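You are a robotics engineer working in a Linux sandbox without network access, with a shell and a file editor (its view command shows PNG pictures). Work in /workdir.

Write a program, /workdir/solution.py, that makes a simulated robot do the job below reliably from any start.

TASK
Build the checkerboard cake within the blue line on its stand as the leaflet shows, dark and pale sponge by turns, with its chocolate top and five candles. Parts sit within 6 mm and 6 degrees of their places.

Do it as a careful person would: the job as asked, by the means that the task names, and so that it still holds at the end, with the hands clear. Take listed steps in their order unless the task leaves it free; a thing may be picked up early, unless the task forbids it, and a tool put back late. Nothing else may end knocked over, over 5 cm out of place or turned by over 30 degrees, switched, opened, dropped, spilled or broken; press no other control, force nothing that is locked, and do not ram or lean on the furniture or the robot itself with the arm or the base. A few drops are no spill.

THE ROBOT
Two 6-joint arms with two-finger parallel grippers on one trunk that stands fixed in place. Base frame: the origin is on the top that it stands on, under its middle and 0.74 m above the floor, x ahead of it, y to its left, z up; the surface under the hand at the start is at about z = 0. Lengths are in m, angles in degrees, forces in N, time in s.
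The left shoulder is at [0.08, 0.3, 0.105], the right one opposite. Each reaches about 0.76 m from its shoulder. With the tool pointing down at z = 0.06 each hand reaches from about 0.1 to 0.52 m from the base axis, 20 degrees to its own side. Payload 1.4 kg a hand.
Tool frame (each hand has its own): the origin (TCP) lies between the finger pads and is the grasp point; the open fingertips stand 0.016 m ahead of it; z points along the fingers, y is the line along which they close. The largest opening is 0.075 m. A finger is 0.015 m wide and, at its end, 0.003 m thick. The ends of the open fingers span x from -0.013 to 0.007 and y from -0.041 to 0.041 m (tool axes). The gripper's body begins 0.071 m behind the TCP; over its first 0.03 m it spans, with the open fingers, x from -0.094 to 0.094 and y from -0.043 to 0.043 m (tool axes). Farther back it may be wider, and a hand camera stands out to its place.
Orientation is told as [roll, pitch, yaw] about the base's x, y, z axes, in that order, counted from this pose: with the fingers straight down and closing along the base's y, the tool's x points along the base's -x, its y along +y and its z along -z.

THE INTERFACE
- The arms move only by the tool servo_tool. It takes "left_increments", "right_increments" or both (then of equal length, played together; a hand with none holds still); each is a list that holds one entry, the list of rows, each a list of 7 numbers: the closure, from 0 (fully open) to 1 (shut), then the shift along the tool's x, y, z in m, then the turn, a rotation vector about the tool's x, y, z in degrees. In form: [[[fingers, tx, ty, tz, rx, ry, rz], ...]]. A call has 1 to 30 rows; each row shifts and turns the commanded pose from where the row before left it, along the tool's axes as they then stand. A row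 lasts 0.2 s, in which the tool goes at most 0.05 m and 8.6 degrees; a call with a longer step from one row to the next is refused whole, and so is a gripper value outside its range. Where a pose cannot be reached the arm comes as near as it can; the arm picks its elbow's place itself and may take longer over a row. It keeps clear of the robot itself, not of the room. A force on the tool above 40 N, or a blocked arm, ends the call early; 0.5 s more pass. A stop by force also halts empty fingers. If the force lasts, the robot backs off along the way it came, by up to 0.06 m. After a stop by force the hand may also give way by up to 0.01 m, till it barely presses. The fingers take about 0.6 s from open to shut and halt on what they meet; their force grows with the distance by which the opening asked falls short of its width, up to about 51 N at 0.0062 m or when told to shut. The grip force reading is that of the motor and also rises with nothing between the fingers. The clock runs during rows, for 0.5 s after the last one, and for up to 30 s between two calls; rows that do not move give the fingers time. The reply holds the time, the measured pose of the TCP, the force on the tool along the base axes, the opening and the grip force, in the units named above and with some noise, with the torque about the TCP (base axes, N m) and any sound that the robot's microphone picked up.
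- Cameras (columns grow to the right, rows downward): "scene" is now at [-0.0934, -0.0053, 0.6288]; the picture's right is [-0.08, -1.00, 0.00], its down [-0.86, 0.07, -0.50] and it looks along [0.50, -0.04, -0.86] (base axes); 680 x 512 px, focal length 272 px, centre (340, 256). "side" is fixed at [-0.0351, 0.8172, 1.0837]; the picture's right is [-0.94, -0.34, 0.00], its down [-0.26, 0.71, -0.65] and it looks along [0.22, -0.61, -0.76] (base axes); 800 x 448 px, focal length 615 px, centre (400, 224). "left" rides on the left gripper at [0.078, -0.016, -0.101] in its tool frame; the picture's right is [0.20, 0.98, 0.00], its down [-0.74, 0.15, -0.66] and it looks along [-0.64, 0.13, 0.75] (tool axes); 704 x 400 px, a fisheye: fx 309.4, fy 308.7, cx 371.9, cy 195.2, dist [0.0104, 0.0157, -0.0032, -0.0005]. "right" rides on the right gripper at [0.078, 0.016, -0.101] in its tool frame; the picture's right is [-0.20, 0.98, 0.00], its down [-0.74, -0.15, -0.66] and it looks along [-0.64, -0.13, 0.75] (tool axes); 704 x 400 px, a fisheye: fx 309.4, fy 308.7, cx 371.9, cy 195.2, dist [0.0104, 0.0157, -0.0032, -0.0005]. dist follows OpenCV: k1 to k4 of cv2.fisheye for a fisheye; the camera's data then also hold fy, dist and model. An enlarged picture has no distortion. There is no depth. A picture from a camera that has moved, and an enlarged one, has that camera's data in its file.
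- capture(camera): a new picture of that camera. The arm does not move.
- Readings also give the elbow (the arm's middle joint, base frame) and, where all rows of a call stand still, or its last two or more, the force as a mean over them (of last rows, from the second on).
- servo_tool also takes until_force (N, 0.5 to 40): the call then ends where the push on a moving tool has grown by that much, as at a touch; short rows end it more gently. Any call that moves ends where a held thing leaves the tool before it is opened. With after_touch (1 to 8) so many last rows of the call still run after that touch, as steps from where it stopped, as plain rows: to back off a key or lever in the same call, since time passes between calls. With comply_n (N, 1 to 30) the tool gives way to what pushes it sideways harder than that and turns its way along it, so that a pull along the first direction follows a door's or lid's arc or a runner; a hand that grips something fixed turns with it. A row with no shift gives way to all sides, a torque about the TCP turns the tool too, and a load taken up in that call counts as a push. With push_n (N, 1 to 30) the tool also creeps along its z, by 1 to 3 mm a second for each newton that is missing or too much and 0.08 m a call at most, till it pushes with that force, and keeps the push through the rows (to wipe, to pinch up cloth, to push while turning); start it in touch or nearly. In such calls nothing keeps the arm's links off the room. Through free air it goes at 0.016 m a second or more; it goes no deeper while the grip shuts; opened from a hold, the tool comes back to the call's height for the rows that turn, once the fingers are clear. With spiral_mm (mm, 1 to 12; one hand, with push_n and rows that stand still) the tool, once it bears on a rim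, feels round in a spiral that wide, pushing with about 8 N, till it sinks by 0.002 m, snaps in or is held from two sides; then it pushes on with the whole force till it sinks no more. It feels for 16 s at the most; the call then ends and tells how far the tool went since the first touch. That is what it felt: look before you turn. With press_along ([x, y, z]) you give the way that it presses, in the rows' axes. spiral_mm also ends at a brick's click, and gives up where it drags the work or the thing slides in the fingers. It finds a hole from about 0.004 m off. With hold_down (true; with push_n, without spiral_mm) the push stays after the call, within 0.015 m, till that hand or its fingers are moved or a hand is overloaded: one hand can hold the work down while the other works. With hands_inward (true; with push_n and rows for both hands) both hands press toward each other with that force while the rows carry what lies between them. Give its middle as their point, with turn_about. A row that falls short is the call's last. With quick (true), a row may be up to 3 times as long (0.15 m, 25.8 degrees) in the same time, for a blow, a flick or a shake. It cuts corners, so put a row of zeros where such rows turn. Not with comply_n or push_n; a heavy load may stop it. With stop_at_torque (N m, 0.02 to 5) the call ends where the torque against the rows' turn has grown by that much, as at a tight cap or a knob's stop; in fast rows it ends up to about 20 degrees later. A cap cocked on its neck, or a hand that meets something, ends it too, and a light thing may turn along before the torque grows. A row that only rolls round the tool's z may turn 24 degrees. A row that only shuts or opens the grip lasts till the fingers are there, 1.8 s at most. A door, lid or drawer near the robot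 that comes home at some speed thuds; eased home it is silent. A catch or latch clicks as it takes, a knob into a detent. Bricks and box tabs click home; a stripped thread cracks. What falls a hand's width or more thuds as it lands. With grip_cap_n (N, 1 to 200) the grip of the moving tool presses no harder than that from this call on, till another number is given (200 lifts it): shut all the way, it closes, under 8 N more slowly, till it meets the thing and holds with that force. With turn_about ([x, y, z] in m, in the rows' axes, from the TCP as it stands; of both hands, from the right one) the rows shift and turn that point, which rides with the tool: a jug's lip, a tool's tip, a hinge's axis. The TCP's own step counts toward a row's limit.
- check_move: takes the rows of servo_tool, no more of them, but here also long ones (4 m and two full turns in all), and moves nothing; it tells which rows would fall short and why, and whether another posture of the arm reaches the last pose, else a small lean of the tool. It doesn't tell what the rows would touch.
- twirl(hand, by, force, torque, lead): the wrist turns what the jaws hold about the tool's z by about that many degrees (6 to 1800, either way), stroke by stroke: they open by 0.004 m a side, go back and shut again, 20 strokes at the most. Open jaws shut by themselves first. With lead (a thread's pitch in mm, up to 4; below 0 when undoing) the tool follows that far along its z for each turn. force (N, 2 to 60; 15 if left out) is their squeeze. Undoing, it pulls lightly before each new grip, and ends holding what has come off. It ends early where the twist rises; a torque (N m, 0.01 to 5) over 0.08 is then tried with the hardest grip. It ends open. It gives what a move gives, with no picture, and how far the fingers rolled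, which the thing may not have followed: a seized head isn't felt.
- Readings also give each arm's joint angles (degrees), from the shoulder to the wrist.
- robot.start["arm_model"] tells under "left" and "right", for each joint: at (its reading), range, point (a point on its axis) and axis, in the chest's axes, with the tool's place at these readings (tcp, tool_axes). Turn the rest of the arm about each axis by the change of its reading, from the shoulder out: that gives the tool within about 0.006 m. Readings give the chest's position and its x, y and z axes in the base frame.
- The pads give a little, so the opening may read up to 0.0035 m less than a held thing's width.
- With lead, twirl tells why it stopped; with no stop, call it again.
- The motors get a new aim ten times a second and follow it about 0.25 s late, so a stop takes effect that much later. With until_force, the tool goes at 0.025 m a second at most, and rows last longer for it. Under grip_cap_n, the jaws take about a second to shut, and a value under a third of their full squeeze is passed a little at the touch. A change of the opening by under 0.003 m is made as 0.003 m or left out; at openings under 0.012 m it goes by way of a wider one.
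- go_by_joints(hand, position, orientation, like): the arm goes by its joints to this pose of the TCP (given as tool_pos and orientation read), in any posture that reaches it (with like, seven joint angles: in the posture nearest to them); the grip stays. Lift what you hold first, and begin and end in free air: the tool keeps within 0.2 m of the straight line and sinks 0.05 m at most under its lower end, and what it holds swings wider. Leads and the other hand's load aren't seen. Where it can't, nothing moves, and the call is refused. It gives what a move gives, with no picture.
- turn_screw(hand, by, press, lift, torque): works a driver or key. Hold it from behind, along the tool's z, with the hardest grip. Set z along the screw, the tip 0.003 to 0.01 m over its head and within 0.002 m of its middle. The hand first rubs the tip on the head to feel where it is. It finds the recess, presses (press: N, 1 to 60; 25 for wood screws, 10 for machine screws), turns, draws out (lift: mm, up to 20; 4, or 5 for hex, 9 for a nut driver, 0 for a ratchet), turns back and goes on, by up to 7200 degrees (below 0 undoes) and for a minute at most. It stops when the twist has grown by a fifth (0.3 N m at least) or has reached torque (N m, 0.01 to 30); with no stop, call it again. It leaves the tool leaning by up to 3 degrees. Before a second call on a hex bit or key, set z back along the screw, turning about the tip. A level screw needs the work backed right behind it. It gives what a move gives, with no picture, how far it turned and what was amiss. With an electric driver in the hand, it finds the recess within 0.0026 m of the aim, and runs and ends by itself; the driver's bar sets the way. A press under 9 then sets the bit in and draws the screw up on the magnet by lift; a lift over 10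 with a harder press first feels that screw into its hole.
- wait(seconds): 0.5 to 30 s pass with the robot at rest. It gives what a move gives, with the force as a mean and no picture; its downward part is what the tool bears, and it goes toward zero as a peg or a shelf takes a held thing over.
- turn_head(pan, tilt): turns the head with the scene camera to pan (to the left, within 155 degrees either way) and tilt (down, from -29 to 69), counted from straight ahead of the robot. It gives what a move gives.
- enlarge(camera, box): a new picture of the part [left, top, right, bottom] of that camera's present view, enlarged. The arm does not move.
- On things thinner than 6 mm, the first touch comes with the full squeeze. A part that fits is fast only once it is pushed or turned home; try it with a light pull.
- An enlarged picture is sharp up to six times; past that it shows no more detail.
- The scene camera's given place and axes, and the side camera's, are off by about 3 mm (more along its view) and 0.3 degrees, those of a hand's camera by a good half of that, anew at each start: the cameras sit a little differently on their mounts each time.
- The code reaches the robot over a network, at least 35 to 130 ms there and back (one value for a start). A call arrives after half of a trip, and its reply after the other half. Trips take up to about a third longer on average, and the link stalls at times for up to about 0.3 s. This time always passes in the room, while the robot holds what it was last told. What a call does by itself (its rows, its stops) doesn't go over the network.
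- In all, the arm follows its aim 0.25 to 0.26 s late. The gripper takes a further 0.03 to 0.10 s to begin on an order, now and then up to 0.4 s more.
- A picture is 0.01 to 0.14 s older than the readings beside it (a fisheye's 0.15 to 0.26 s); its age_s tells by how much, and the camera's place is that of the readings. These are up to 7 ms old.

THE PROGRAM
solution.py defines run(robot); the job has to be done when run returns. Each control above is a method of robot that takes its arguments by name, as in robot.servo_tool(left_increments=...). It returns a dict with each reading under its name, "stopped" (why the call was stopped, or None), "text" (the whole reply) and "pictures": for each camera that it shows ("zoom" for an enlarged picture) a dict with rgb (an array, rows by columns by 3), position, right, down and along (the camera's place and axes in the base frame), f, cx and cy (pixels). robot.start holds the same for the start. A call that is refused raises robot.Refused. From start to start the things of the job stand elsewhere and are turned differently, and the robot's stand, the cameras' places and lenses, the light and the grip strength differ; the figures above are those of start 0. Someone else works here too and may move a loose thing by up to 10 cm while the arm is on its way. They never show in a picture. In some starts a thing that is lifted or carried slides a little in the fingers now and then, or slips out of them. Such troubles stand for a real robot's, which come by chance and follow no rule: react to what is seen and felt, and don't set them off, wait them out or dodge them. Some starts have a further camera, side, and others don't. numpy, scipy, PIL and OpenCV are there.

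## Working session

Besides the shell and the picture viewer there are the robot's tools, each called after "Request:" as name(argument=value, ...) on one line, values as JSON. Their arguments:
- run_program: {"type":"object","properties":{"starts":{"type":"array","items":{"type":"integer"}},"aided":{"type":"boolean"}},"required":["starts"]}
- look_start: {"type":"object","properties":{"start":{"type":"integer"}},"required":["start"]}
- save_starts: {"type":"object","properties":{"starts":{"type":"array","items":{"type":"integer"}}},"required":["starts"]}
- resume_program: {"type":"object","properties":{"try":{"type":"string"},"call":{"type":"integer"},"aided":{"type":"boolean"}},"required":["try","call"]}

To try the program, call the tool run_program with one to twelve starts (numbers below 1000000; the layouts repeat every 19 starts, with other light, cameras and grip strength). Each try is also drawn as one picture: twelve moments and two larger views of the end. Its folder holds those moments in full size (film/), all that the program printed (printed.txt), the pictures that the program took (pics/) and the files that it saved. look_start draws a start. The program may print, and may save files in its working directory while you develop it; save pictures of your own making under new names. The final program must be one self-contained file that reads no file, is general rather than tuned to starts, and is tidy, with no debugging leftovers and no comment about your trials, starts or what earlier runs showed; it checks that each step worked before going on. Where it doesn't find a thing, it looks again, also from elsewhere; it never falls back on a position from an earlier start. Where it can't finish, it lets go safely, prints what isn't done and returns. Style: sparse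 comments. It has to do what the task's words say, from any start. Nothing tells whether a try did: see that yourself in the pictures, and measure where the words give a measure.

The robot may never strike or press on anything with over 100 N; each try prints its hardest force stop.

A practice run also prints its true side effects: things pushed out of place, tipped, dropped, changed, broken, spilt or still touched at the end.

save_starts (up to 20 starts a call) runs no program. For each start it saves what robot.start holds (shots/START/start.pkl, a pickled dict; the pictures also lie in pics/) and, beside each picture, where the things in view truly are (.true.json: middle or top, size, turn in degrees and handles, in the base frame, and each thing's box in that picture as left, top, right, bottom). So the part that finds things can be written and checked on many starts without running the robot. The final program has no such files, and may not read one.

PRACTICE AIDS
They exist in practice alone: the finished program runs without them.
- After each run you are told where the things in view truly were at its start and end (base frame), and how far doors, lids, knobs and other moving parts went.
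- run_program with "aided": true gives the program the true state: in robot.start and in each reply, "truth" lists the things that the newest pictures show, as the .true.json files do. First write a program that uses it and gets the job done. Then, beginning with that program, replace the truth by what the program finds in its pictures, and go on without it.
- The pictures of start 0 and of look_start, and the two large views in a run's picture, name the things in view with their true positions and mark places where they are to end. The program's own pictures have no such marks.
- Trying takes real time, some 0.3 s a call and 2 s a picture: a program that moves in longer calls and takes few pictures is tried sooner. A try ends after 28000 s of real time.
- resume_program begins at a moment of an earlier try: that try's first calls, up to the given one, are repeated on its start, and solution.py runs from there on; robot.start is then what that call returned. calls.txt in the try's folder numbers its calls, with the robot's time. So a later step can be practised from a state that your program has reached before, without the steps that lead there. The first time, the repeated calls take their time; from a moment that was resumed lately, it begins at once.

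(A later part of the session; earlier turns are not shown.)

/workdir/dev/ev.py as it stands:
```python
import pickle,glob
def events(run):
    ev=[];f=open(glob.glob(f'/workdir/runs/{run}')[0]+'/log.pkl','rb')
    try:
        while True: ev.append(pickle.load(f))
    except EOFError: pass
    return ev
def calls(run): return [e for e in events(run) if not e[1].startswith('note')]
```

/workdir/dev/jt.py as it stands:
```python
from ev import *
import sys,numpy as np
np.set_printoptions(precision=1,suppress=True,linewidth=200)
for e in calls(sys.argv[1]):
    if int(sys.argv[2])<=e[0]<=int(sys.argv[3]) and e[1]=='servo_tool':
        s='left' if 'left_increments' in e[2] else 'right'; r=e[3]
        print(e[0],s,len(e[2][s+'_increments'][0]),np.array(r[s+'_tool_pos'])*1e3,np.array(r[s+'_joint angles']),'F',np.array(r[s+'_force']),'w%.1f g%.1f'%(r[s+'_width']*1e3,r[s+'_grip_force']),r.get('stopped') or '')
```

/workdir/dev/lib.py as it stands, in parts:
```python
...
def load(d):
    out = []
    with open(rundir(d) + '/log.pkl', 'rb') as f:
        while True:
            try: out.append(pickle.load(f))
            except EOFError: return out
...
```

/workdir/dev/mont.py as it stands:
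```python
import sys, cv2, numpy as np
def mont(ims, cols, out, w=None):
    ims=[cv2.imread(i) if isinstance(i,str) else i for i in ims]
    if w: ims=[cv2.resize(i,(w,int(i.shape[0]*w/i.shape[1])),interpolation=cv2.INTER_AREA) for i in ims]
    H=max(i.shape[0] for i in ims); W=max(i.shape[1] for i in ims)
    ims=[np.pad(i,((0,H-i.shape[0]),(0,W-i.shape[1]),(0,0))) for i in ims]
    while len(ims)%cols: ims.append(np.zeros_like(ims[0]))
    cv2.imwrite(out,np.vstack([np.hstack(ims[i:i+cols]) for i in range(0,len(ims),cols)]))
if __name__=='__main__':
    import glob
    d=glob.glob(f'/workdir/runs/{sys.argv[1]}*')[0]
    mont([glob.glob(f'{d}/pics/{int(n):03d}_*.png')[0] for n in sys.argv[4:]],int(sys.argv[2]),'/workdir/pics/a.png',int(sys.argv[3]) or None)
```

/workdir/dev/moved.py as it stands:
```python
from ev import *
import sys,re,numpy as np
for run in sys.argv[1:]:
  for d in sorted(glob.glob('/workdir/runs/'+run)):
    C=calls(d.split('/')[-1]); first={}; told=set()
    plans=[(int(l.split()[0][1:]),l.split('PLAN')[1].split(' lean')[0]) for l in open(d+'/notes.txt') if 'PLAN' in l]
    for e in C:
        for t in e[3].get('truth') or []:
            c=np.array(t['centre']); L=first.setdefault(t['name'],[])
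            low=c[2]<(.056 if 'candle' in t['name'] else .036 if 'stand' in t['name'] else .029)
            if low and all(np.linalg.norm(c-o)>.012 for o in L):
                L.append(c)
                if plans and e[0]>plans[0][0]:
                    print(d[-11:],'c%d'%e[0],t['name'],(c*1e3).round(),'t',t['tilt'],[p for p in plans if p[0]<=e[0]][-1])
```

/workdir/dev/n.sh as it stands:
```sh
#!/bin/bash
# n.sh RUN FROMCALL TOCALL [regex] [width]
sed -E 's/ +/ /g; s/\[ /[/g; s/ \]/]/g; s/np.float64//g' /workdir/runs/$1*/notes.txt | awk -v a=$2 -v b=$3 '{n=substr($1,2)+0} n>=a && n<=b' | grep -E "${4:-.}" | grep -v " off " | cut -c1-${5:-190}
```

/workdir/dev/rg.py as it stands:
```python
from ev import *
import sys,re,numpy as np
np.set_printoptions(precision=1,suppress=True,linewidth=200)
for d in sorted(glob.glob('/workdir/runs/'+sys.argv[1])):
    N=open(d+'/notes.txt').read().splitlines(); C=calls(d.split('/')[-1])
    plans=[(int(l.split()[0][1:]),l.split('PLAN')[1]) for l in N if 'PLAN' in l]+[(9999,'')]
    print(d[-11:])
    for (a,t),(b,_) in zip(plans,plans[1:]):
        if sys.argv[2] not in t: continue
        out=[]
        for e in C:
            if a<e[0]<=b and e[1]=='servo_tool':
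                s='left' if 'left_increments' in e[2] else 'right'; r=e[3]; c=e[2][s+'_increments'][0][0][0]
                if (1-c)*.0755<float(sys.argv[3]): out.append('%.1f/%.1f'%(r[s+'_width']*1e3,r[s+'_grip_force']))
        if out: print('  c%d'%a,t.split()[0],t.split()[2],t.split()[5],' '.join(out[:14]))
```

Request:
run_program(starts=[0,3,9,7])

```text
start 0: the program ran to its end; ended at 79 s after 44 calls; force stops 0; side effects: none; picture: runs/030_start0/film.png
truly, at the start (base frame, m): cake stand middle [0.417, -0.07, 0.034], turned -90.0 degrees; chocolate sponge round middle [0.312, -0.23, 0.027], turned -90.0 degrees; small vanilla sponge ring middle [0.241, -0.476, 0.027], turned 3.0 degrees; large chocolate sponge ring middle [0.454, 0.29, 0.027], turned -90.0 degrees; vanilla sponge round middle [0.397, -0.253, 0.027], turned 139.0 degrees; small chocolate sponge ring middle [0.22, -0.331, 0.027], turned 63.0 degrees; large vanilla sponge ring middle [0.29, 0.29, 0.027], turned -90.0 degrees; chocolate sponge round middle [0.479, -0.214, 0.027], turned 159.0 degrees; small vanilla sponge ring middle [0.292, 0.13, 0.027], turned -90.0 degrees; large chocolate sponge ring middle [0.452, 0.125, 0.027], turned -90.0 degrees; chocolate cake top middle [0.442, -0.4, 0.026], turned -90.0 degrees; birthday candle middle [0.244, 0.01, 0.054], turned -90.0 degrees; birthday candle middle [0.244, -0.035, 0.054], turned -90.0 degrees; birthday candle middle [0.244, -0.08, 0.054], turned -90.0 degrees; birthday candle middle [0.244, -0.125, 0.054], turned -90.0 degrees; birthday candle middle [0.244, -0.17, 0.054], turned -90.0 degrees
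truly, at the end (base frame, m): cake stand middle [0.418, -0.019, 0.034], turned -89.0 degrees; chocolate sponge round middle [0.312, -0.23, 0.027], turned -90.0 degrees; small vanilla sponge ring middle [0.241, -0.476, 0.027], turned 3.0 degrees; large chocolate sponge ring middle [0.454, 0.29, 0.027], turned -90.0 degrees; vanilla sponge round middle [0.397, -0.253, 0.027], turned 139.0 degrees; small chocolate sponge ring middle [0.22, -0.331, 0.027], turned 63.0 degrees; large vanilla sponge ring middle [0.29, 0.29, 0.027], turned -90.0 degrees; chocolate sponge round middle [0.479, -0.214, 0.027], turned 159.0 degrees; small vanilla sponge ring middle [0.292, 0.13, 0.027], turned -90.0 degrees; large chocolate sponge ring middle [0.452, 0.125, 0.027], turned -90.0 degrees; chocolate cake top middle [0.442, -0.4, 0.026], turned -90.0 degrees; birthday candle middle [0.244, 0.01, 0.054], turned -90.0 degrees; birthday candle middle [0.244, -0.035, 0.054], turned -90.0 degrees; birthday candle middle [0.244, -0.08, 0.054], turned -90.0 degrees; birthday candle middle [0.244, -0.125, 0.054], turned -90.0 degrees; birthday candle middle [0.244, -0.17, 0.054], turned -90.0 degrees
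the stand has been moved
the stand has been moved
the stand has been moved

start 3: the program ran to its end; ended at 403 s after 254 calls; force stops 0; side effects: sponge core2 broken; picture: runs/030_start3/film.png
truly, at the start (base frame, m): cake stand middle [0.416, -0.058, 0.034], turned -90.0 degrees; chocolate sponge round middle [0.311, -0.218, 0.027], turned -90.0 degrees; small vanilla sponge ring middle [0.223, -0.454, 0.027], turned -40.0 degrees; large chocolate sponge ring middle [0.453, 0.302, 0.027], turned -90.0 degrees; vanilla sponge round middle [0.373, -0.254, 0.027], turned 6.0 degrees; small chocolate sponge ring middle [0.276, -0.323, 0.027], turned -90.0 degrees; large vanilla sponge ring middle [0.289, 0.302, 0.027], turned -90.0 degrees; chocolate sponge round middle [0.484, -0.262, 0.027], turned -132.0 degrees; small vanilla sponge ring middle [0.291, 0.142, 0.027], turned -90.0 degrees; large chocolate sponge ring middle [0.451, 0.137, 0.027], turned -90.0 degrees; chocolate cake top middle [0.441, -0.388, 0.026], turned -90.0 degrees; birthday candle middle [0.243, 0.022, 0.054], turned -90.0 degrees; birthday candle middle [0.243, -0.023, 0.054], turned -90.0 degrees; birthday candle middle [0.243, -0.068, 0.054], turned -90.0 degrees; birthday candle middle [0.243, -0.113, 0.054], turned -90.0 degrees; birthday candle middle [0.243, -0.158, 0.054], turned -90.0 degrees
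truly, at the end (base frame, m): cake stand middle [0.416, -0.058, 0.034], turned -90.0 degrees; chocolate sponge round middle [0.313, -0.219, 0.027], turned -93.0 degrees; small vanilla sponge ring middle [0.223, -0.454, 0.027], turned -40.0 degrees; large chocolate sponge ring middle [0.453, 0.302, 0.027], turned -90.0 degrees; vanilla sponge round middle [0.374, -0.255, 0.027], turned 3.0 degrees; small chocolate sponge ring middle [0.276, -0.323, 0.027], turned -90.0 degrees; large vanilla sponge ring middle [0.289, 0.302, 0.027], turned -90.0 degrees; chocolate sponge round middle [0.484, -0.263, 0.027], turned -130.0 degrees; small vanilla sponge ring middle [0.291, 0.142, 0.027], turned -90.0 degrees; large chocolate sponge ring middle [0.451, 0.137, 0.027], turned -90.0 degrees; chocolate cake top middle [0.441, -0.388, 0.026], turned -90.0 degrees; birthday candle middle [0.243, 0.022, 0.054], turned -90.0 degrees; birthday candle middle [0.243, -0.023, 0.054], turned -90.0 degrees; birthday candle middle [0.243, -0.068, 0.054], turned -90.0 degrees; birthday candle middle [0.243, -0.113, 0.054], turned -90.0 degrees; birthday candle middle [0.243, -0.158, 0.054], turned -90.0 degrees

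start 9: the program ran to its end; ended at 418 s after 242 calls; force stops 0; side effects: sponge core0 broken; sponge core1 broken; sponge core2 broken; picture: runs/030_start9/film.png
truly, at the start (base frame, m): cake stand middle [0.417, -0.12, 0.034], turned -90.0 degrees; chocolate sponge round middle [0.312, -0.28, 0.027], turned -90.0 degrees; small vanilla sponge ring middle [0.24, -0.515, 0.027], turned 116.0 degrees; large chocolate sponge ring middle [0.454, 0.24, 0.027], turned -90.0 degrees; vanilla sponge round middle [0.386, -0.297, 0.027], turned -128.0 degrees; small chocolate sponge ring middle [0.277, -0.385, 0.027], turned -90.0 degrees; large vanilla sponge ring middle [0.29, 0.24, 0.027], turned -90.0 degrees; chocolate sponge round middle [0.485, -0.301, 0.027], turned 21.0 degrees; small vanilla sponge ring middle [0.292, 0.08, 0.027], turned -90.0 degrees; large chocolate sponge ring middle [0.452, 0.075, 0.027], turned -90.0 degrees; chocolate cake top middle [0.442, -0.45, 0.026], turned -90.0 degrees; birthday candle middle [0.244, -0.04, 0.054], turned -90.0 degrees; birthday candle middle [0.244, -0.085, 0.054], turned -90.0 degrees; birthday candle middle [0.244, -0.13, 0.054], turned -90.0 degrees; birthday candle middle [0.244, -0.175, 0.054], turned -90.0 degrees; birthday candle middle [0.244, -0.22, 0.054], turned -90.0 degrees
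truly, at the end (base frame, m): cake stand middle [0.417, -0.12, 0.034], turned -90.0 degrees; chocolate sponge round middle [0.309, -0.282, 0.027], turned -98.0 degrees; small vanilla sponge ring middle [0.24, -0.515, 0.027], turned 116.0 degrees; large chocolate sponge ring middle [0.454, 0.24, 0.027], turned -90.0 degrees; vanilla sponge round middle [0.384, -0.299, 0.027], turned -134.0 degrees; small chocolate sponge ring middle [0.277, -0.385, 0.027], turned -90.0 degrees; large vanilla sponge ring middle [0.29, 0.24, 0.027], turned -90.0 degrees; chocolate sponge round middle [0.483, -0.304, 0.027], turned 27.0 degrees; small vanilla sponge ring middle [0.292, 0.08, 0.027], turned -90.0 degrees; large chocolate sponge ring middle [0.452, 0.075, 0.027], turned -90.0 degrees; chocolate cake top middle [0.442, -0.45, 0.026], turned -90.0 degrees; birthday candle middle [0.244, -0.04, 0.054], turned -90.0 degrees; birthday candle middle [0.244, -0.085, 0.054], turned -90.0 degrees; birthday candle middle [0.244, -0.13, 0.054], turned -90.0 degrees; birthday candle middle [0.244, -0.175, 0.054], turned -90.0 degrees; birthday candle middle [0.244, -0.22, 0.054], turned -90.0 degrees

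start 7: the program ran to its end; ended at 421 s after 253 calls; force stops 0; side effects: sponge core0 broken; sponge core1 broken; sponge core2 broken; picture: runs/030_start7/film.png
truly, at the start (base frame, m): cake stand middle [0.417, -0.12, 0.034], turned -90.0 degrees; chocolate sponge round middle [0.312, -0.28, 0.027], turned -90.0 degrees; small vanilla sponge ring middle [0.19, -0.498, 0.023], turned 175.0 degrees; large chocolate sponge ring middle [0.454, 0.24, 0.027], turned -90.0 degrees; vanilla sponge round middle [0.39, -0.287, 0.027], turned 170.0 degrees; small chocolate sponge ring middle [0.19, -0.362, 0.022], turned 140.0 degrees; large vanilla sponge ring middle [0.29, 0.24, 0.027], turned -90.0 degrees; chocolate sponge round middle [0.477, -0.306, 0.027], turned 2.0 degrees; small vanilla sponge ring middle [0.292, 0.08, 0.027], turned -90.0 degrees; large chocolate sponge ring middle [0.452, 0.075, 0.027], turned -90.0 degrees; chocolate cake top middle [0.442, -0.45, 0.026], turned -90.0 degrees; birthday candle middle [0.244, -0.04, 0.054], turned -90.0 degrees; birthday candle middle [0.244, -0.085, 0.054], turned -90.0 degrees; birthday candle middle [0.244, -0.13, 0.054], turned -90.0 degrees; birthday candle middle [0.244, -0.175, 0.054], turned -90.0 degrees; birthday candle middle [0.244, -0.22, 0.054], turned -90.0 degrees
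truly, at the end (base frame, m): cake stand middle [0.417, -0.12, 0.034], turned -90.0 degrees; chocolate sponge round middle [0.31, -0.281, 0.027], turned -98.0 degrees; small vanilla sponge ring middle [0.19, -0.498, 0.023], turned 175.0 degrees; large chocolate sponge ring middle [0.454, 0.24, 0.027], turned -90.0 degrees; vanilla sponge round middle [0.393, -0.289, 0.027], turned 172.0 degrees; small chocolate sponge ring middle [0.189, -0.362, 0.022], turned 140.0 degrees; large vanilla sponge ring middle [0.29, 0.24, 0.027], turned -90.0 degrees; chocolate sponge round middle [0.479, -0.305, 0.027], turned 9.0 degrees; small vanilla sponge ring middle [0.292, 0.08, 0.027], turned -90.0 degrees; large chocolate sponge ring middle [0.452, 0.075, 0.027], turned -90.0 degrees; chocolate cake top middle [0.442, -0.45, 0.026], turned -90.0 degrees; birthday candle middle [0.244, -0.04, 0.054], turned -90.0 degrees; birthday candle middle [0.244, -0.085, 0.054], turned -90.0 degrees; birthday candle middle [0.244, -0.13, 0.054], turned -90.0 degrees; birthday candle middle [0.244, -0.175, 0.054], turned -90.0 degrees; birthday candle middle [0.244, -0.22, 0.054], turned -90.0 degrees
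```

```bash
cd /workdir; grep -h RES runs/030*/notes.txt | cut -d' ' -f4-
```

```text
A 40.8/3.0 40.0/3.5 41.5/1.7 41.0/2.4 | D 39.3/3.6 40.3/5.0 39.5/3.8 40.0/16.6 | G 39.8/3.5 39.3/4.5 39.8/2.4 39.3/3.1 | B 39.5/3.1 39.5/3.6 39.3/3.1 39.5/3.5 | E 38.5/4.2 39.3/3.7 39.5/3.3 37.2/5.8
G 38.7/5.1 39.5/3.9 38.7/4.8 39.5/4.2 | E 38.2/5.5 38.7/5.1 38.7/5.2 39.3/4.2 | D 39.5/3.2 38.0/5.5 41.0/2.8 39.0/7.8 | A 38.0/6.3 41.5/2.5 41.3/2.8 41.8/2.5 | C 40.0/0.9 38.0/1.6 38.2/1.3 39.5/1.4
F 39.5/4.1 39.0/4.6 40.5/3.1 39.5/3.3 | C 39.0/3.8 39.0/4.8 39.0/4.3 38.7/4.7 | D 39.0/4.0 40.0/3.0 40.0/3.6 38.5/4.1 | G 38.2/4.5 39.3/4.1 38.7/3.7 40.0/15.4 | B 38.7/4.1 40.0/3.4 38.5/4.6 39.0/4.2
A 39.4/3.9 39.4/4.2 41.2/2.5 40.0/3.4 | D 40.0/3.2 40.0/3.5 37.7/6.1 39.1/4.5 | G 40.0/3.8 38.6/0.2 37.7/0.6 37.1/1.7 | B 34.8/2.7 33.3/4.0 33.1/5.0 33.9/4.1 | E 33.9/3.4 33.9/3.6 33.9/4.1 33.9/3.7
G 40.6/2.9 38.3/5.2 41.5/2.1 40.0/3.8 | E 37.7/6.0 38.6/4.9 39.7/3.7 38.6/4.5 | D 38.9/4.1 39.4/3.9 40.0/3.6 40.0/2.4 | A 39.4/3.6 39.7/3.3 41.2/2.0 39.4/4.0 | C 38.3/5.4 38.3/4.0 38.6/3.9 39.1/2.3
F 40.3/3.1 38.6/4.8 40.3/2.8 39.4/4.1 | C 38.9/4.5 38.3/5.6 39.1/3.5 40.6/1.7 | D 38.9/1.6 38.9/0.5 38.6/1.3 38.9/1.8 | G 39.1/2.1 37.7/1.5 38.9/1.9 38.9/1.7 | B 33.6/4.8 35.4/3.1 35.1/2.9 35.1/3.7
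A 40.7/3.3 39.8/3.7 39.1/4.4 41.6/2.5 | D 39.0/4.2 39.3/3.8 37.7/5.9 39.8/2.8 | G 39.4/2.6 37.4/3.5 39.3/2.1 39.0/0.4 | B 33.9/4.0 33.1/5.1 33.5/4.2 33.7/3.7 | E 34.5/3.8 33.1/4.6 34.8/2.9 34.6/2.8
G 38.6/5.1 38.5/0.3 38.6/0.4 37.8/0.9 | E 33.7/2.9 33.5/3.9 33.0/4.8 31.9/5.9 | D 39.8/0.0 39.0/1.2 39.1/0.0 38.9/1.0 | A 33.7/3.0 33.5/3.8 32.1/5.7 32.2/5.0 | C 40.2/0.1 40.2/0.0 40.2/0.0 40.2/0.1
F 40.0/1.0 40.0/1.1 40.2/0.5 38.7/1.4 | C 39.8/0.8 38.1/1.9 38.6/1.4 39.8/0.9 | D 38.7/1.0 39.4/1.1 38.7/1.0 37.3/1.6 | G 38.5/1.5 39.0/1.3 37.4/1.7 38.0/1.4 | B 35.6/2.7 35.4/3.4 35.2/3.0 33.8/4.6
```

```bash
cd /workdir/dev; python3 rg.py '02[79]*' top 0.02 | grep "  c" | awk '{printf "%s %s %s %s %s %s\n", $4, $5,$6,$7,$9,$NF}'; cd ..; dev/n.sh 029_start4 30 177 "PLAN|down|seat|TROUB|review|stray|stand" 160 | head -22; dev/n.sh 029_start11 235 290 "PLAN|down|seat|TROUB|review|stray|stand" 160 | head -12
```

```text
20.0 35.2/2.2 34.6/2.7 33.9/2.1 33.9/2.3 33.3/2.3
20.0 34.8/1.9 32.2/4.8 32.2/4.3 32.2/4.4 31.9/4.4
16.0 36.7/3.9 34.8/2.3 34.5/1.7 33.5/2.5 33.5/2.8
28.0 33.0/19.2 32.0/3.5 32.0/3.1 32.0/3.9 32.3/4.3
24.0 33.5/15.6 33.3/2.8 33.3/2.6 33.3/3.1 33.3/3.2
20.0 33.6/22.7 31.4/4.9 31.4/5.5 31.4/5.0 31.4/4.5
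20.0 34.8/18.8 34.2/2.1 34.2/2.2 34.2/1.7 31.6/4.5
20.0 31.6/16.2 30.7/6.5 30.4/6.0 30.4/5.9 30.4/5.8
20.0 32.5/13.4 31.9/3.8 31.9/3.5 31.9/3.2 31.9/3.9
16.0 35.3/2.4 35.3/2.9 35.3/2.0  19.0/0.0
16.0 33.4/0.3 31.2/5.7 31.2/5.5 31.2/5.7 31.2/5.7
20.0 34.9/1.6 34.6/2.2 33.9/2.1 33.9/2.4 33.9/1.8
24.0 32.0/5.5 31.6/4.1 31.6/5.0 31.6/5.0 31.6/4.7
16.0 34.0/0.7 31.2/4.6 31.5/5.1 31.5/5.0 31.5/4.8
16.0 36.3/2.3 36.0/1.8 35.0/2.7 34.3/2.3 33.7/2.9
12.0 34.3/2.4 34.3/1.9 33.7/2.0 33.7/2.9 33.7/2.2
28.0 31.0/16.9 31.0/5.8 31.0/5.5 31.0/5.8 31.0/5.6
20.0 35.3/1.7 33.6/2.1 33.6/2.6 33.6/2.2 33.6/2.2
c31 p17 [193s cpu 12] PLAN dark large ring left 0.46 lean 20.0 None
c34 p18 stand 0.97 145.72 [417.3 -75.1 51.4] | true [417. -70. 34.] t0 miss [0.3 -5.2 -2.6]
c64 p28 down [-1.7 -0.5 2.3] 0.17 -1.0 | true rel [-3. -1. 2.] t1
c73 p32 down [2.9 -3.3 -1.1] 1.76 -1.0 | true rel [-1. -1. 0.] t0
c84 p37 down [-2.1 -1.4 1.4] 0.86 -1.0 | true rel [-3. -1. 1.] t1
c88 p38 seat 0.96 162.0 [-2.8 -1.2 0.6] 0.8 [100.] | true [415. -71. 67.] t0 miss [-3.9 -10. 1.]
c88 p38 TROUBLE the dark large ring has not stayed in its place
c91 p39 stand 0.55 82.55 [419.3 -75.1 49.2] | true [417. -70. 34.] t0 miss [2.2 -5.2 -4.8]
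c91 p39 stand 0.55 82.58 [419.3 -75.1 49.2] | true [417. -70. 34.] t0 miss [2.2 -5.2 -4.8]
c93 p40 stand 0.0 0 [413.9 -80. 54.3] | true [417. -70. 34.] t0 miss [-3.1 -10. 0.3]
c95 p41 stand 0.86 30.0 [416.4 -74. 51.7] | true [417. -70. 34.] t0 miss [-0.6 -4. -2.3]
c97 p42 stand 0.0 0 [413.9 -80. 54.3] | true [417. -70. 34.] t0 miss [-3.1 -10. 0.3]
c101 p43 stand 0.55 81.99 [419.2 -75.1 49.3] | true [417. -70. 34.] t0 miss [2.1 -5.2 -4.7]
c101 p43 stand 0.55 81.99 [419.3 -75.1 49.3] | true [417. -70. 34.] t0 miss [2.1 -5.2 -4.7]
c103 p44 stand 0.0 0 [413.9 -80. 54.3] | true [417. -70. 34.] t0 miss [-3.1 -10. 0.3]
c105 p45 stand 0.86 30.0 [416.6 -74.1 51.3] | true [417. -70. 34.] t0 miss [-0.4 -4.1 -2.7]
c107 p46 stand 0.0 0 [413.9 -80. 54.3] | true [417. -70. 34.] t0 miss [-3.1 -10. 0.3]
c111 p47 stand 0.54 81.14 [419.3 -75.1 49.2] | true [417. -70. 34.] t0 miss [2.2 -5.2 -4.8]
c111 p47 stand 0.55 81.75 [419.3 -75.1 49.2] | true [417. -70. 34.] t0 miss [2.2 -5.2 -4.8]
c113 p48 stand 0.0 0 [413.9 -80. 54.3] | true [417. -70. 34.] t0 miss [-3.1 -10. 0.3]
c115 p49 stand 0.83 29.96 [416.5 -74.1 51.4] | true [417. -70. 34.] t0 miss [-0.5 -4.1 -2.6]
c117 p50 stand 0.0 0 [413.9 -80. 54.3] | true [417. -70. 34.] t0 miss [-3.1 -10. 0.3]
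c255 p96 down [-1.2 -0.6 1.2] 0.84 -1.0 | true rel [-2. -1. -0.] t0
c259 p97 seat 0.83 102.61 [-2.4 -0.8 0.4] 0.07 [100.] | true [415. -71. 119.] t0 miss [4.1 -0.3 3.7]
c259 p97 TROUBLE the dark large ring has not stayed in its place
c262 p98 stand 0.58 167.74 [420. -72.8 52.9] | true [417. -70. 34.] t0 miss [3. -2.8 -1.1]
c262 p98 stand 0.57 167.3 [420. -72.8 52.9] | true [417. -70. 34.] t0 miss [3. -2.8 -1.1]
c264 p99 stand 0.0 0 [420.9 -71.2 57.2] | true [417. -70. 34.] t0 miss [3.9 -1.2 3.2]
c266 p100 stand 0.78 65.55 [420.9 -72.7 50.4] | true [417. -70. 34.] t0 miss [4. -2.7 -3.6]
c268 p101 stand 0.0 0 [420.9 -71.2 57.2] | true [417. -70. 34.] t0 miss [3.9 -1.2 3.2]
c272 p102 stand 0.58 169.48 [420. -72.8 52.9] | true [417. -70. 34.] t0 miss [3.1 -2.8 -1.1]
c272 p102 stand 0.58 169.46 [420. -72.8 52.9] | true [417. -70. 34.] t0 miss [3.1 -2.8 -1.1]
c274 p103 stand 0.0 0 [420.9 -71.2 57.2] | true [417. -70. 34.] t0 miss [3.9 -1.2 3.2]
c276 p104 stand 0.78 66.15 [420.8 -72.7 50.5] | true [417. -70. 34.] t0 miss [3.9 -2.6 -3.5]
```

```bash
cd /workdir/dev; python3 moved.py '029*' | cut -c1-150 | grep -v candle; cd ..; for s in 0 2 3 17; do grep -B2 -E "TROUBLE.*(not where it was|cannot reach|top has)" runs/029_start$s/notes.txt | grep -v " off " | sed -E 's/ +/ /g' | cut -c1-190 | head -7; done
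```

```text
/029_start0 c134 chocolate sponge round [ 492. -268.   27.] t 0 (129, ' dark round right 0.06')
/029_start0 c242 small chocolate sponge ring [ 266. -333.   27.] t 0 (225, ' dark small ring right 0.66')
029_start17 c308 chocolate cake top [ 368. -603.   26.] t 0 (307, ' dark top right 0.38')
/029_start2 c177 vanilla sponge round [ 420. -442.   27.] t 0 (176, ' pale round right 0.22')
/029_start3 c172 small chocolate sponge ring [ 268. -294.   27.] t 0 (170, ' dark small ring right 0.09')
c135 p55 locate dark round 0.0 0.0 [-0. -0. 0.] [0.1 0.2] [8. 8. 8.] | true [ 492. -268. 27.] t0 miss [-15.4 55. 1.6]
c135 p55 TROUBLE the dark round is not where it was
--
c239 p91 held 0.97 112.0 [-3. -0.6 1.1] [0.5 0.4] [0.1 0.1 0.2] 31.4 None | true [ 220. -334. 52.] t0 miss [-3.4 0.5 4.5]
c239 p91 slid 3.85 2.66
c239 p91 TROUBLE the right hand cannot reach its goal
c179 p73 stand 0.88 224.53 [ 420.6 -228.3 48.2] | true [ 416. -230. 34.] t0 miss [ 4.7 1.7 -5.8]
c180 p74 locate pale round 0.0 0.0 [0. 0. 0.] [0. 0.] [8. 8. 8.] | true [ 420. -442. 27.] t0 miss [-23. 54.6 0. ]
c180 p74 TROUBLE the pale round is not where it was
--
c367 p140 cake 0.66 57.51 [-0.6 -0.7 -0.8] [ 0.4 -0. ] [0.3 0.2 1.4] | true [ 416. -230. 34.] t0 miss [-2. 3.6 -0.2]
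c367 p140 seat 0.88 160.81 [-2.3 1.5 -0.3] 0.28 [] | true [ 414. -228. 144.] t0 miss [-1.5 3.2 -0.5]
c367 p140 TROUBLE the dark top has not stayed in its place
c174 p71 stand 0.9 248.7 [415.5 -55.6 56.8] | true [416. -58. 34.] t0 miss [-0.5 2.4 2.8]
c175 p72 locate dark small ring 0.07 11.48 [-3.3 20.6 3.6] [5.2 1. ] [1.1 1.7 1.2] | true [ 268. -294. 27.] t0 miss [ 7.2 -7. 3.6]
c175 p72 TROUBLE the dark small ring is not where it was
--
c673 p281 held 0.77 155.67 [-0.1 0.2 0.2] [-0.1 0.5] [0.3 0.2 0.3] 7.5 None | true [430. -4. 191.] t2 miss [4. 3.9 2.8]
c673 p281 cake 0.37 133.71 [-0.1 7.4 0.5] [0.2 0.3] [0.4 0.4 0.2] | true [416. -58. 34.] t0 miss [5.2 8.8 2.3]
c673 p281 TROUBLE the cake is not where it was
c310 p120 stand 0.8 254.61 [ 424.2 -273.9 47.3] | true [ 417. -270. 34.] t0 miss [ 7.3 -4.1 -6.7]
c311 p121 locate dark top 0.03 6.46 [-0.3 -1.8 -1.7] [-0.1 -0.1] [0.5 2.3 2.8] | true [ 368. -603. 26.] t0 miss [73.2 -0.6 -1.7]
c311 p121 TROUBLE the dark top is not where it was
```

```bash
cd /workdir/dev; python3 jt.py 029_start1 158 176; cd ..; grep -E "PLAN dark small|  dark small ring" runs/029_start1[23]/notes.txt | cut -c1-170 | head; dev/n.sh 029_start12 135 185 "locate|gripped|slid|down|seat|TROUB" 150;  cd dev; python3 - <<'EOF'
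from lib import *
import re
for e in load('029_start1'):
    if e[0] in (165,170) and e[1]=='servo_tool': print(e[3].keys())
EOF
sed -n '165,166p' ../runs/029_start1/calls.txt | cut -c1-300
```

```text
158 left 6 [438.7 -18.1 147.9] [40.6 40.1  0.  45.9 68.8 95.7 15.1] F [-1.3  2.2 -1.3] w32.7 g0.0 
159 left 8 [375.9 -29.4 166.1] [45.8 40.4  0.  39.5 81.6 88.7 -0.3] F [-1.8  2.  -0.9] w32.7 g0.1 
161 left 17 [ 156.  -296.    99.5] [ 84.3  49.7   0.   48.1  38.8 103.6   3.9] F [ 0.3 -3.6  1. ] w11.6 g0.1 
165 left 11 [ 163.9 -301.5  101.4] [ 83.3  49.9   0.   48.1  37.  102.6   3.4] F [ 1.5 -7.4  1.4] w11.6 g0.1 
166 left 11 [ 163.5 -300.    89.2] [ 83.4  49.9   0.   50.7  35.1 102.6   3.6] F [-0.2  0.2 -0.5] w11.6 g0.1 
167 left 11 [ 163.6 -298.6   83. ] [ 83.5  50.1   0.   51.4  34.8 102.9   3.1] F [ 0.1  0.6 -0.7] w11.6 g0.0 
168 left 11 [ 165.1 -298.8   84. ] [ 83.4  50.3   0.   50.8  35.1 103.2   3.4] F [ 0.1 -1.5  0.9] w11.6 g0.1 
170 left 14 [ 165.5 -298.6   68.6] [ 83.4  50.3   0.   54.3  31.7 103.2   3.4] F [-0.5 -1.8  0.2] w11.6 g0.1 
171 left 11 [ 165.5 -298.5   68.6] [ 83.4  50.3   0.   54.3  31.7 103.2   3.4] F [-1.  -1.1  0.3] w11.6 g0.1 
172 left 11 [ 165.5 -298.5   68.6] [ 83.3  50.3   0.   54.3  31.7 103.2   3.4] F [ 0.8 -1.6  0. ] w11.6 g0.0 
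173 left 11 [ 165.5 -298.5   68.6] [ 83.3  50.3   0.   54.3  31.7 103.2   3.4] F [-1.  -0.6  1.5] w11.6 g0.0 
175 left 9 [ 166.3 -302.2  132.4] [ 83.1  55.1   0.   31.   49.8 102.4   3.3] F [-1.1  3.3 -0.8] w11.6 g0.2 
176 left 30 [ 165.8 -296.3  175.7] [ 83.1  57.1   0.   17.9  58.4 102.4   3.1] F [ 0.   2.3 -0.4] w11.6 g0.0 
runs/029_start12/notes.txt:c16 p10   dark small ring [ 210.3 -312.4   14. ] 16.51 | true [ 206. -309.   26.] t17 miss [ 0.6 -3.4  0.5]
runs/029_start12/notes.txt:c157 p64 [1193s cpu 21] PLAN dark small ring left 4.46 lean 40.0 None
runs/029_start13/notes.txt:c12 p9   dark small ring [ 188.6 -314.8    3.2] 11.7 | true [ 183. -316.   22.] t12 miss [ 2.9  1.2 -6.1]
runs/029_start13/notes.txt:c155 p67   dark small ring [ 188.4 -314.6    3.4] 11.65 | true [ 183. -316.   22.] t12 miss [ 2.8  1.3 -5.9]
runs/029_start13/notes.txt:c165 p72   dark small ring [ 188.3 -314.5    3.6] 11.65 | true [ 183. -316.   22.] t12 miss [ 2.7  1.4 -5.7]
c136 p57 gripped 19.6 4.9
c138 p58 slid? 0.95 124.04 [((0.96), 124), ((0.2), 25), ((0.1), 12), ((0.09), 9), ((0.16), 9), ((0.15), 8)]
c138 p58 slid -1.92 0.36
c153 p63 down [-0.8 -1.3 2.3] 0.15 -1.0 | true rel [-1. -1. 0.] t0
c157 p64 seat 0.81 84.38 [-1.2 -0.7 1.1] 0.91 [100.] | true [416. -71. 93.] t0 miss [1.6 -4.1 2.9]
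c161 p66 locate dark small ring 0.92 109.25 [-1.4 -4. 11.1] [-16.5 1.1] [0.1 0.2 0.1] | true [206. -309. 26.] t17 miss [-0.8 -7.1 11.6]
c164 p67 locate dark small ring 0.99 95.0 [-0.1 0.1 -0.1] [-16.5 1.2] [0.1 0.2 0.1] | true [206. -309. 26.] t17 miss [-0.9 -7.1 11.5]
c166 p68 locate dark small ring 0.93 78.0 [0. -0.1 0.2] [-16.6 1.3] [0.1 0.3 0.1] | true [206. -309. 26.] t17 miss [-0.9 -7.1 11.7]
c168 p68 gripped 30.1 0.0
c170 p69 slid 2.41 3.78
c181 p73 down [-0.8 -0.1 1.2] 0.53 16.0 | true rel [0. 0. 17.] t0
c183 p74 down [-0.2 -1. 2.3] 0.17 1.0 | true rel [1. -1. 3.] t0
dict_keys(['stopped', 'clock', 'left_tool_pos', 'left_orientation', 'left_force', 'left_mean force', 'left_ft_torque', 'left_width', 'left_grip_force', 'left_joint angles', 'left_elbow', 'right_tool_pos', 'right_orientation', 'right_force', 'right_mean force', 'right_ft_torque', 'right_width', 'right_grip_force', 'right_joint angles', 'right_elbow', "left joints allow a turn about the tool's z of", 'chest position', 'chest axes', 'head pan, tilt', 'truth', 'pictures'])
dict_keys(['stopped', 'clock', 'left_tool_pos', 'left_orientation', 'left_force', 'left_ft_torque', 'left_width', 'left_grip_force', 'left_joint angles', 'left_elbow', 'left hand out of reach, approached as far as the arm can', 'right_tool_pos', 'right_orientation', 'right_force', 'right_ft_torque', 'right_width', 'right_grip_force', 'right_joint angles', 'right_elbow', "left joints allow a turn about the tool's z of", 'chest position', 'chest axes', 'head pan, tilt', 'truth', 'pictures'])
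165 296.7 s servo_tool
166 299.5 s servo_tool
```

```bash
cd /workdir; wc -l src/*; cat src/c_arm.py
```

```text
  160 src/a_geom.py
  386 src/b_vision.py
  246 src/c_arm.py
  208 src/d_table.py
  459 src/e_baker.py
   19 src/z_run.py
 1478 total
# ---------------------------------------------------------------- arms

SHOULDER, LINKS, ELBOW = (0.02, 0.105), np.array([0.264, 0.2523, 0.074]), 13.75
WRIST = np.array([-0.044, 0, -0.1663])
LIMITS = np.array([[-125, -70, 30, -80, -70, -112], [125, 110, 168, 83, 70, 112]])
SHAKE = np.outer([0.4, -0.35, 0.3, -0.25, 0.2, -0.15, 0.1, 0], [1, 1, -1.3, 1.5, 1.5, 1.5])
OPEN = 0.0755
# Cuts through a finger: place along the tool's z, extent along x, thickness.
FINGER = [(0.016, -0.004, 0.007, 0.003), (0., -0.013, 0.007, 0.006), (-0.03, -0.03, 0.004, 0.018),
          (-0.05, -0.055, 0., 0.028), (-0.07, -0.085, -0.002, 0.028)]
PAD = np.array([0.001, 0, 0.011])
TIP = np.array([0.006, 0.0015, 0.016])
# How far off the readings may be: the joints (degrees) and the arm's foot (m).
DOUBT = np.array([1, 1, 1.5, 3, 3, 3, 0.004, 0.004, 0.004])


def skeleton(q):
    """Shoulder, elbow, forearm's end and wrist, from the arm's foot."""
    slopes = np.radians(np.cumsum(q[1:4]) - [0, ELBOW, 0])
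    r = np.cumsum(np.r_[SHOULDER[0], LINKS * np.sin(slopes)])
    z = np.cumsum(np.r_[SHOULDER[1], LINKS * np.cos(slopes)])
    return np.c_[r * np.cos(np.radians(q[0])), r * np.sin(np.radians(q[0])), z]


def forward(q):
    R = turn(UP * np.radians(q[0])) @ Rotation.from_euler('YXZ', [sum(q[1:4]) - 180, *q[4:]], True).as_matrix() @ DOWN
    return Pose(skeleton(q)[-1] - R @ WRIST, R)


def inverse(pose):
    wrist = pose.at(WRIST)
    swing = heading(wrist)
    pitch, yaw, roll = Rotation.from_matrix(turn(-UP * np.radians(swing)) @ pose.R @ DOWN).as_euler('YXZ', True)
    a, b, c = LINKS
    r = norm(wrist[:2]) + c * np.sin(np.radians(pitch)) - SHOULDER[0]
    z = wrist[2] + c * np.cos(np.radians(pitch)) - SHOULDER[1]
    bend = np.arccos(np.clip((r * r + z * z - a * a - b * b) / (2 * a * b), -1, 1))
    shoulder = np.degrees(np.arctan2(r, z) - np.arctan2(b * np.sin(bend), a + b * np.cos(bend)))
    elbow = np.degrees(bend) + ELBOW
    return np.array([swing, shoulder, elbow, 180 + pitch - shoulder - elbow, yaw, roll])


def box(xs, ys, zs):
    return np.array([[x, y, z] for z in zs for x in xs for y in ys], float)


def leeway(q):
    """How much nearer to its own shoulder and upper arm the robot would let the hand come."""
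    hand = np.vstack([box((-0.085, -0.01), (-0.035, 0, 0.035), (-0.05, -0.1, -0.15)), box([0.07], (-0.02, 0.02), [-0.11])])
    shoulder, elbow = skeleton(q)[:2]
    arm = np.vstack([np.linspace(0 * UP, shoulder, 10), np.linspace(shoulder, elbow, 20)])
    return norm(forward(q).at(hand)[:, None] - arm).min() - 0.0645


def hand_blocks(width):
    """Convex blocks that make up the fingers and the gripper's body, in the tool's axes."""
    blocks = []
    for side in (1, -1):
        cuts = [box((x0, x1), side * (width / 2 + np.array([0, t])), [z]) for z, x0, x1, t in FINGER]
        blocks += [np.vstack(pair) for pair in zip(cuts, cuts[1:])]
    half = max(0.045, width / 2 + 0.03)
    return blocks + [box((-0.094, 0.006), (-half, half), (-0.1, -0.066))]


class Arm:
    """One arm, with a model of how its true pose differs from its readings."""

    def __init__(self, robot, side):
        self.robot, self.side = robot, side
        self.foot = np.r_[np.add(robot.start['arm_model'][side]['point'][0], robot.start['chest position'])[:2], 0]
        self.error, self.sightings = np.zeros(len(DOUBT)), []
        self.closure, self.held, self.squash, self.bias = 0., None, None, np.zeros(3)
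        self.read(robot.start)
        self.aim, self.sent, self.slack = self.q, self.q, np.zeros(6)
        self.mount = forward(self.q).shifted(self.foot).inverse() * camera_pose(robot.start['pictures'][side])
        self.lens = self.mount
        self.gain = white_balance(View(robot.start['pictures'][side]), self.pose.p[1])

    def read(self, reply):
        R = Rotation.from_euler('xyz', reply[f'{self.side}_orientation'], True).as_matrix() @ DOWN
        self.q = inverse(Pose(reply[f'{self.side}_tool_pos'] - self.foot, R))
        self.width = reply[f'{self.side}_width']

    def tool(self, q, error=None):
        error = self.error if error is None else error
        return forward(q + error[:6]).shifted(self.foot + error[6:])

    @property
    def pose(self):
        return self.tool(self.q)

    @property
    def load(self):
        return self.held.put(self.pose * self.held.pose)

    def solve(self, pose, spare=0.):
        """The joint readings that put the tool there, or None."""
        q = inverse(pose.shifted(-self.foot - self.error[6:])) - self.error[:6]
        return q if (q > LIMITS[0] + spare).all() and (q < LIMITS[1] - spare).all() else None

    def reach(self, pose):
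        q = self.solve(pose, -2)
        if q is None:
            raise Trouble(f'the {self.side} hand cannot reach its goal')
        return q

    def points(self, width):
        """Points on the fingers, the body and the camera, in the tool's axes."""
        blocks = hand_blocks(width)
        stalk = np.linspace([0, 0, -0.09], self.mount.p, 5)
        camera = self.mount.at(box((-0.015, 0.015), (-0.015, 0.015), (-0.028, 0.002)))
        return np.vstack([np.linspace(b[:4], b[4:], 3).reshape(-1, 3) for b in blocks] + [stalk, camera])

    def blocks(self):
        joints = np.vstack([0 * UP, skeleton(self.q + self.error[:6])]) + self.foot
        cube = box(*[(-0.02, 0.02)] * 3)
        links = [np.vstack([a + cube, b + cube]) for a, b in zip(joints, [*joints[1:], self.pose.at(WRIST * [1, 0, 0.6])])]
        return links + [self.pose.at(b) for b in (*hand_blocks(self.width), self.points(self.width)[-13:])]

    def view(self, picture, margin):
        aside = (forward(self.q).shifted(self.foot) * self.mount).inverse() * camera_pose(picture)
        view = View(picture, self.gain, self.pose * self.lens * aside)
        view.cover([self.pose.at(block) for block in hand_blocks(self.width)], margin)
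        return view

    def look(self, *close):
        """A picture from the hand and, if any things are named, an enlarged one of these."""
        picture = self.robot.capture(camera=self.side)['pictures'][self.side]
        self.q = inverse((camera_pose(picture) * self.mount.inverse()).shifted(-self.foot))
        views = [self.view(picture, 0.002)]
        if close:
            uv = views[0].project(np.vstack([thing.hull() for thing in close]))
            size = np.array(views[0].free.shape[::-1])
            box = [*np.clip(uv.min(0) - 20, 0, size - 60), *np.clip(uv.max(0) + 20, 60, size)]
            reply = self.robot.enlarge(camera=self.side, box=[int(v) for v in box])
            views.append(self.view(reply['pictures']['zoom'], 0.0005))
        return views

    def find_tips(self, views):
        """Corrects the camera's place on the hand by where the open fingertips stand in these pictures."""
        view, light = views[-1], np.max([view.image[..., 1] for view in views], 0)
        tips = (TIP + [0, self.width / 2, 0]) * [[1, 1, 1], [1, -1, 1]]
        across = []
        for uv in view.project(self.pose.at(tips)):
            window = uv + np.stack(np.meshgrid(*[np.arange(-15, 15, 0.25)] * 2), -1)
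            patch = sample(light, window)
            dark = patch < (np.percentile(patch, 4) + np.median(patch[:16])) / 2
            row = len(dark) - np.argmin(dark.sum(1)[::-1] >= 12)
            if row == len(dark):
                return
            ray = view.rays(window[row][dark[row]].mean(0)) @ self.pose.R
            across.append(np.eye(3) - np.outer(ray, ray))
        place = np.linalg.solve(sum(across), sum(m @ tip for m, tip in zip(across, tips)))
        note('  tips', (place - self.mount.p) * 1e3, [round(norm(m @ (tip - place)) * 1e3, 2) for m, tip in zip(across, tips)])  #dev
        if norm(place - self.mount.p) < 0.009 and norm(across[0] @ (tips[0] - place)) < 0.0008:
            self.lens = Pose(place, self.mount.R)

    def learn(self):
        """Refines the model with the sightings of level things whose places are known."""

        def misses(x):
            rows = []
            for q, seen, true, tilt in self.sightings:
                pose = self.tool(q, x * DOUBT) * self.lens * seen
                rows += [(pose.p - true) / [0.002, 0.002, 0.0015], pose.axis[:2] / tilt]
            rows = np.concatenate(rows)
            return np.r_[rows / (1 + rows ** 2 / 9) ** 0.3, x]

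        if self.sightings:
            self.error = least_squares(misses, self.error / DOUBT, max_nfev=12).x * DOUBT

    def play(self, path, **options):
        """Runs through these joint angles, one a row, and comes to rest."""
        self.aim = path[-1]
        path = np.array([*path, self.aim, self.aim]) - self.slack
        for part in np.split(path, range(30, len(path), 30)):
            poses = [forward(q) for q in (self.sent, *part)]
            steps = [a.inverse() * b for a, b in zip(poses, poses[1:])]
            rows = [[self.closure, *s.p.tolist(), *np.degrees(turn_vector(s.R)).tolist()] for s in steps]
            reply = self.robot.servo_tool(**{f'{self.side}_increments': [rows]}, **options)
            self.read(reply)
            self.sent = part[-1]
            if reply['stopped']:
                self.aim, self.sent, self.slack = self.q, self.q, np.zeros(6)
                raise Trouble(f'the {self.side} arm was stopped: {reply["stopped"]}')

    def steps(self, goals, pace):
        """Rows from the present aim through these joint angles, at most `pace` metres each."""
        path = [self.aim]
        for goal in goals:
            poses = [forward(q) for q in np.linspace(path[-1], goal, 7)]
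            rate = max(max(norm(b.p - a.p) / pace, norm(turn_vector(a.R.T @ b.R)) / min(4 * pace, 0.13))
                       for a, b in zip(poses, poses[1:]))
            path += list(np.linspace(path[-1], goal, int(6 * rate) + 2)[1:])
        return path[1:]

    def line(self, goal, pace=0.012):
        start = self.tool(self.aim)
        count = int(norm(goal.p - start.p) / 0.02) + 1
        return self.steps([self.reach(start.towards(goal, share)) for share in np.linspace(0, 1, count + 1)[1:]], pace)

    def move(self, goal, pace=0.012):
        self.play(self.line(goal, pace))

    def settle(self, goal, within=0.001):
        """Moves in a line and ends with a fading shake, which frees the joints from their friction."""
        for _ in range(4):
            path = self.line(goal)
            self.play([*path, *(path[-1] + SHAKE)])
            miss = norm((self.pose.p - goal.p) * [1, 1, 0.4])
            note('    off', (self.pose.p - goal.p) * 1e3, self.q - self.aim, self.slack)  #dev
            self.slack = np.clip(self.slack + (0.4 if miss < 0.0015 else 0.6) * (self.q - self.aim), -2.5, 2.5)
            if miss < within:
                break

    def ease(self, step, sway=0., pace=0.002, shake=0.5):
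        """Shifts the tool slowly, with a tremble against friction and a circling that lets a part find its hole."""
        start, count = self.tool(self.aim), int(norm(step) / pace) + 1
        path = []
        for k in range(1, count + 7):
            size = min(k / 2, 1, (count + 6 - k) / 6)
            shift = min(k / count, 1) * step + size * sway * spokes(5)[k % 5]
            path.append(self.reach(start.shifted(shift)) + size * shake * SHAKE[0] * (-1) ** k)
        self.play(path)
        note('    eased', (self.pose.p - start.p - step) * 1e3, self.q - self.aim)  #dev

    def raised(self, q, level):
        """The same pose at this height, leaning out as far as the reach demands."""
        pose = self.tool(q)
        out = unit((pose.p - self.foot) * [1, 1, 0])
        for lean in np.radians(np.arange(0, 60, 2.)):
            p = np.r_[pose.p[:2], max(level, pose.p[2])] - 0.1 * lean * out * (norm(pose.p - self.foot) > 0.4)
            lifted = self.solve(Pose(p, turn(lean * np.cross(out, UP)) @ pose.R), -2)
            if lifted is not None:
                return lifted
        return q

    def fingers(self, width, force=None):
        """Opens or shuts the fingers and waits till they stand still."""
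        self.closure = float(np.clip(1 - width / OPEN, 0, 1))
        for _ in range(4):
            before = self.width
            rows = {f'{self.side}_increments': [[[self.closure, 0, 0, 0, 0, 0, 0]] * 4]}
            self.read(self.robot.servo_tool(**rows, **({'grip_cap_n': force} if force else {})))
            if min(abs(self.width - before), abs(self.width - width)) < 0.0012:
                break
```

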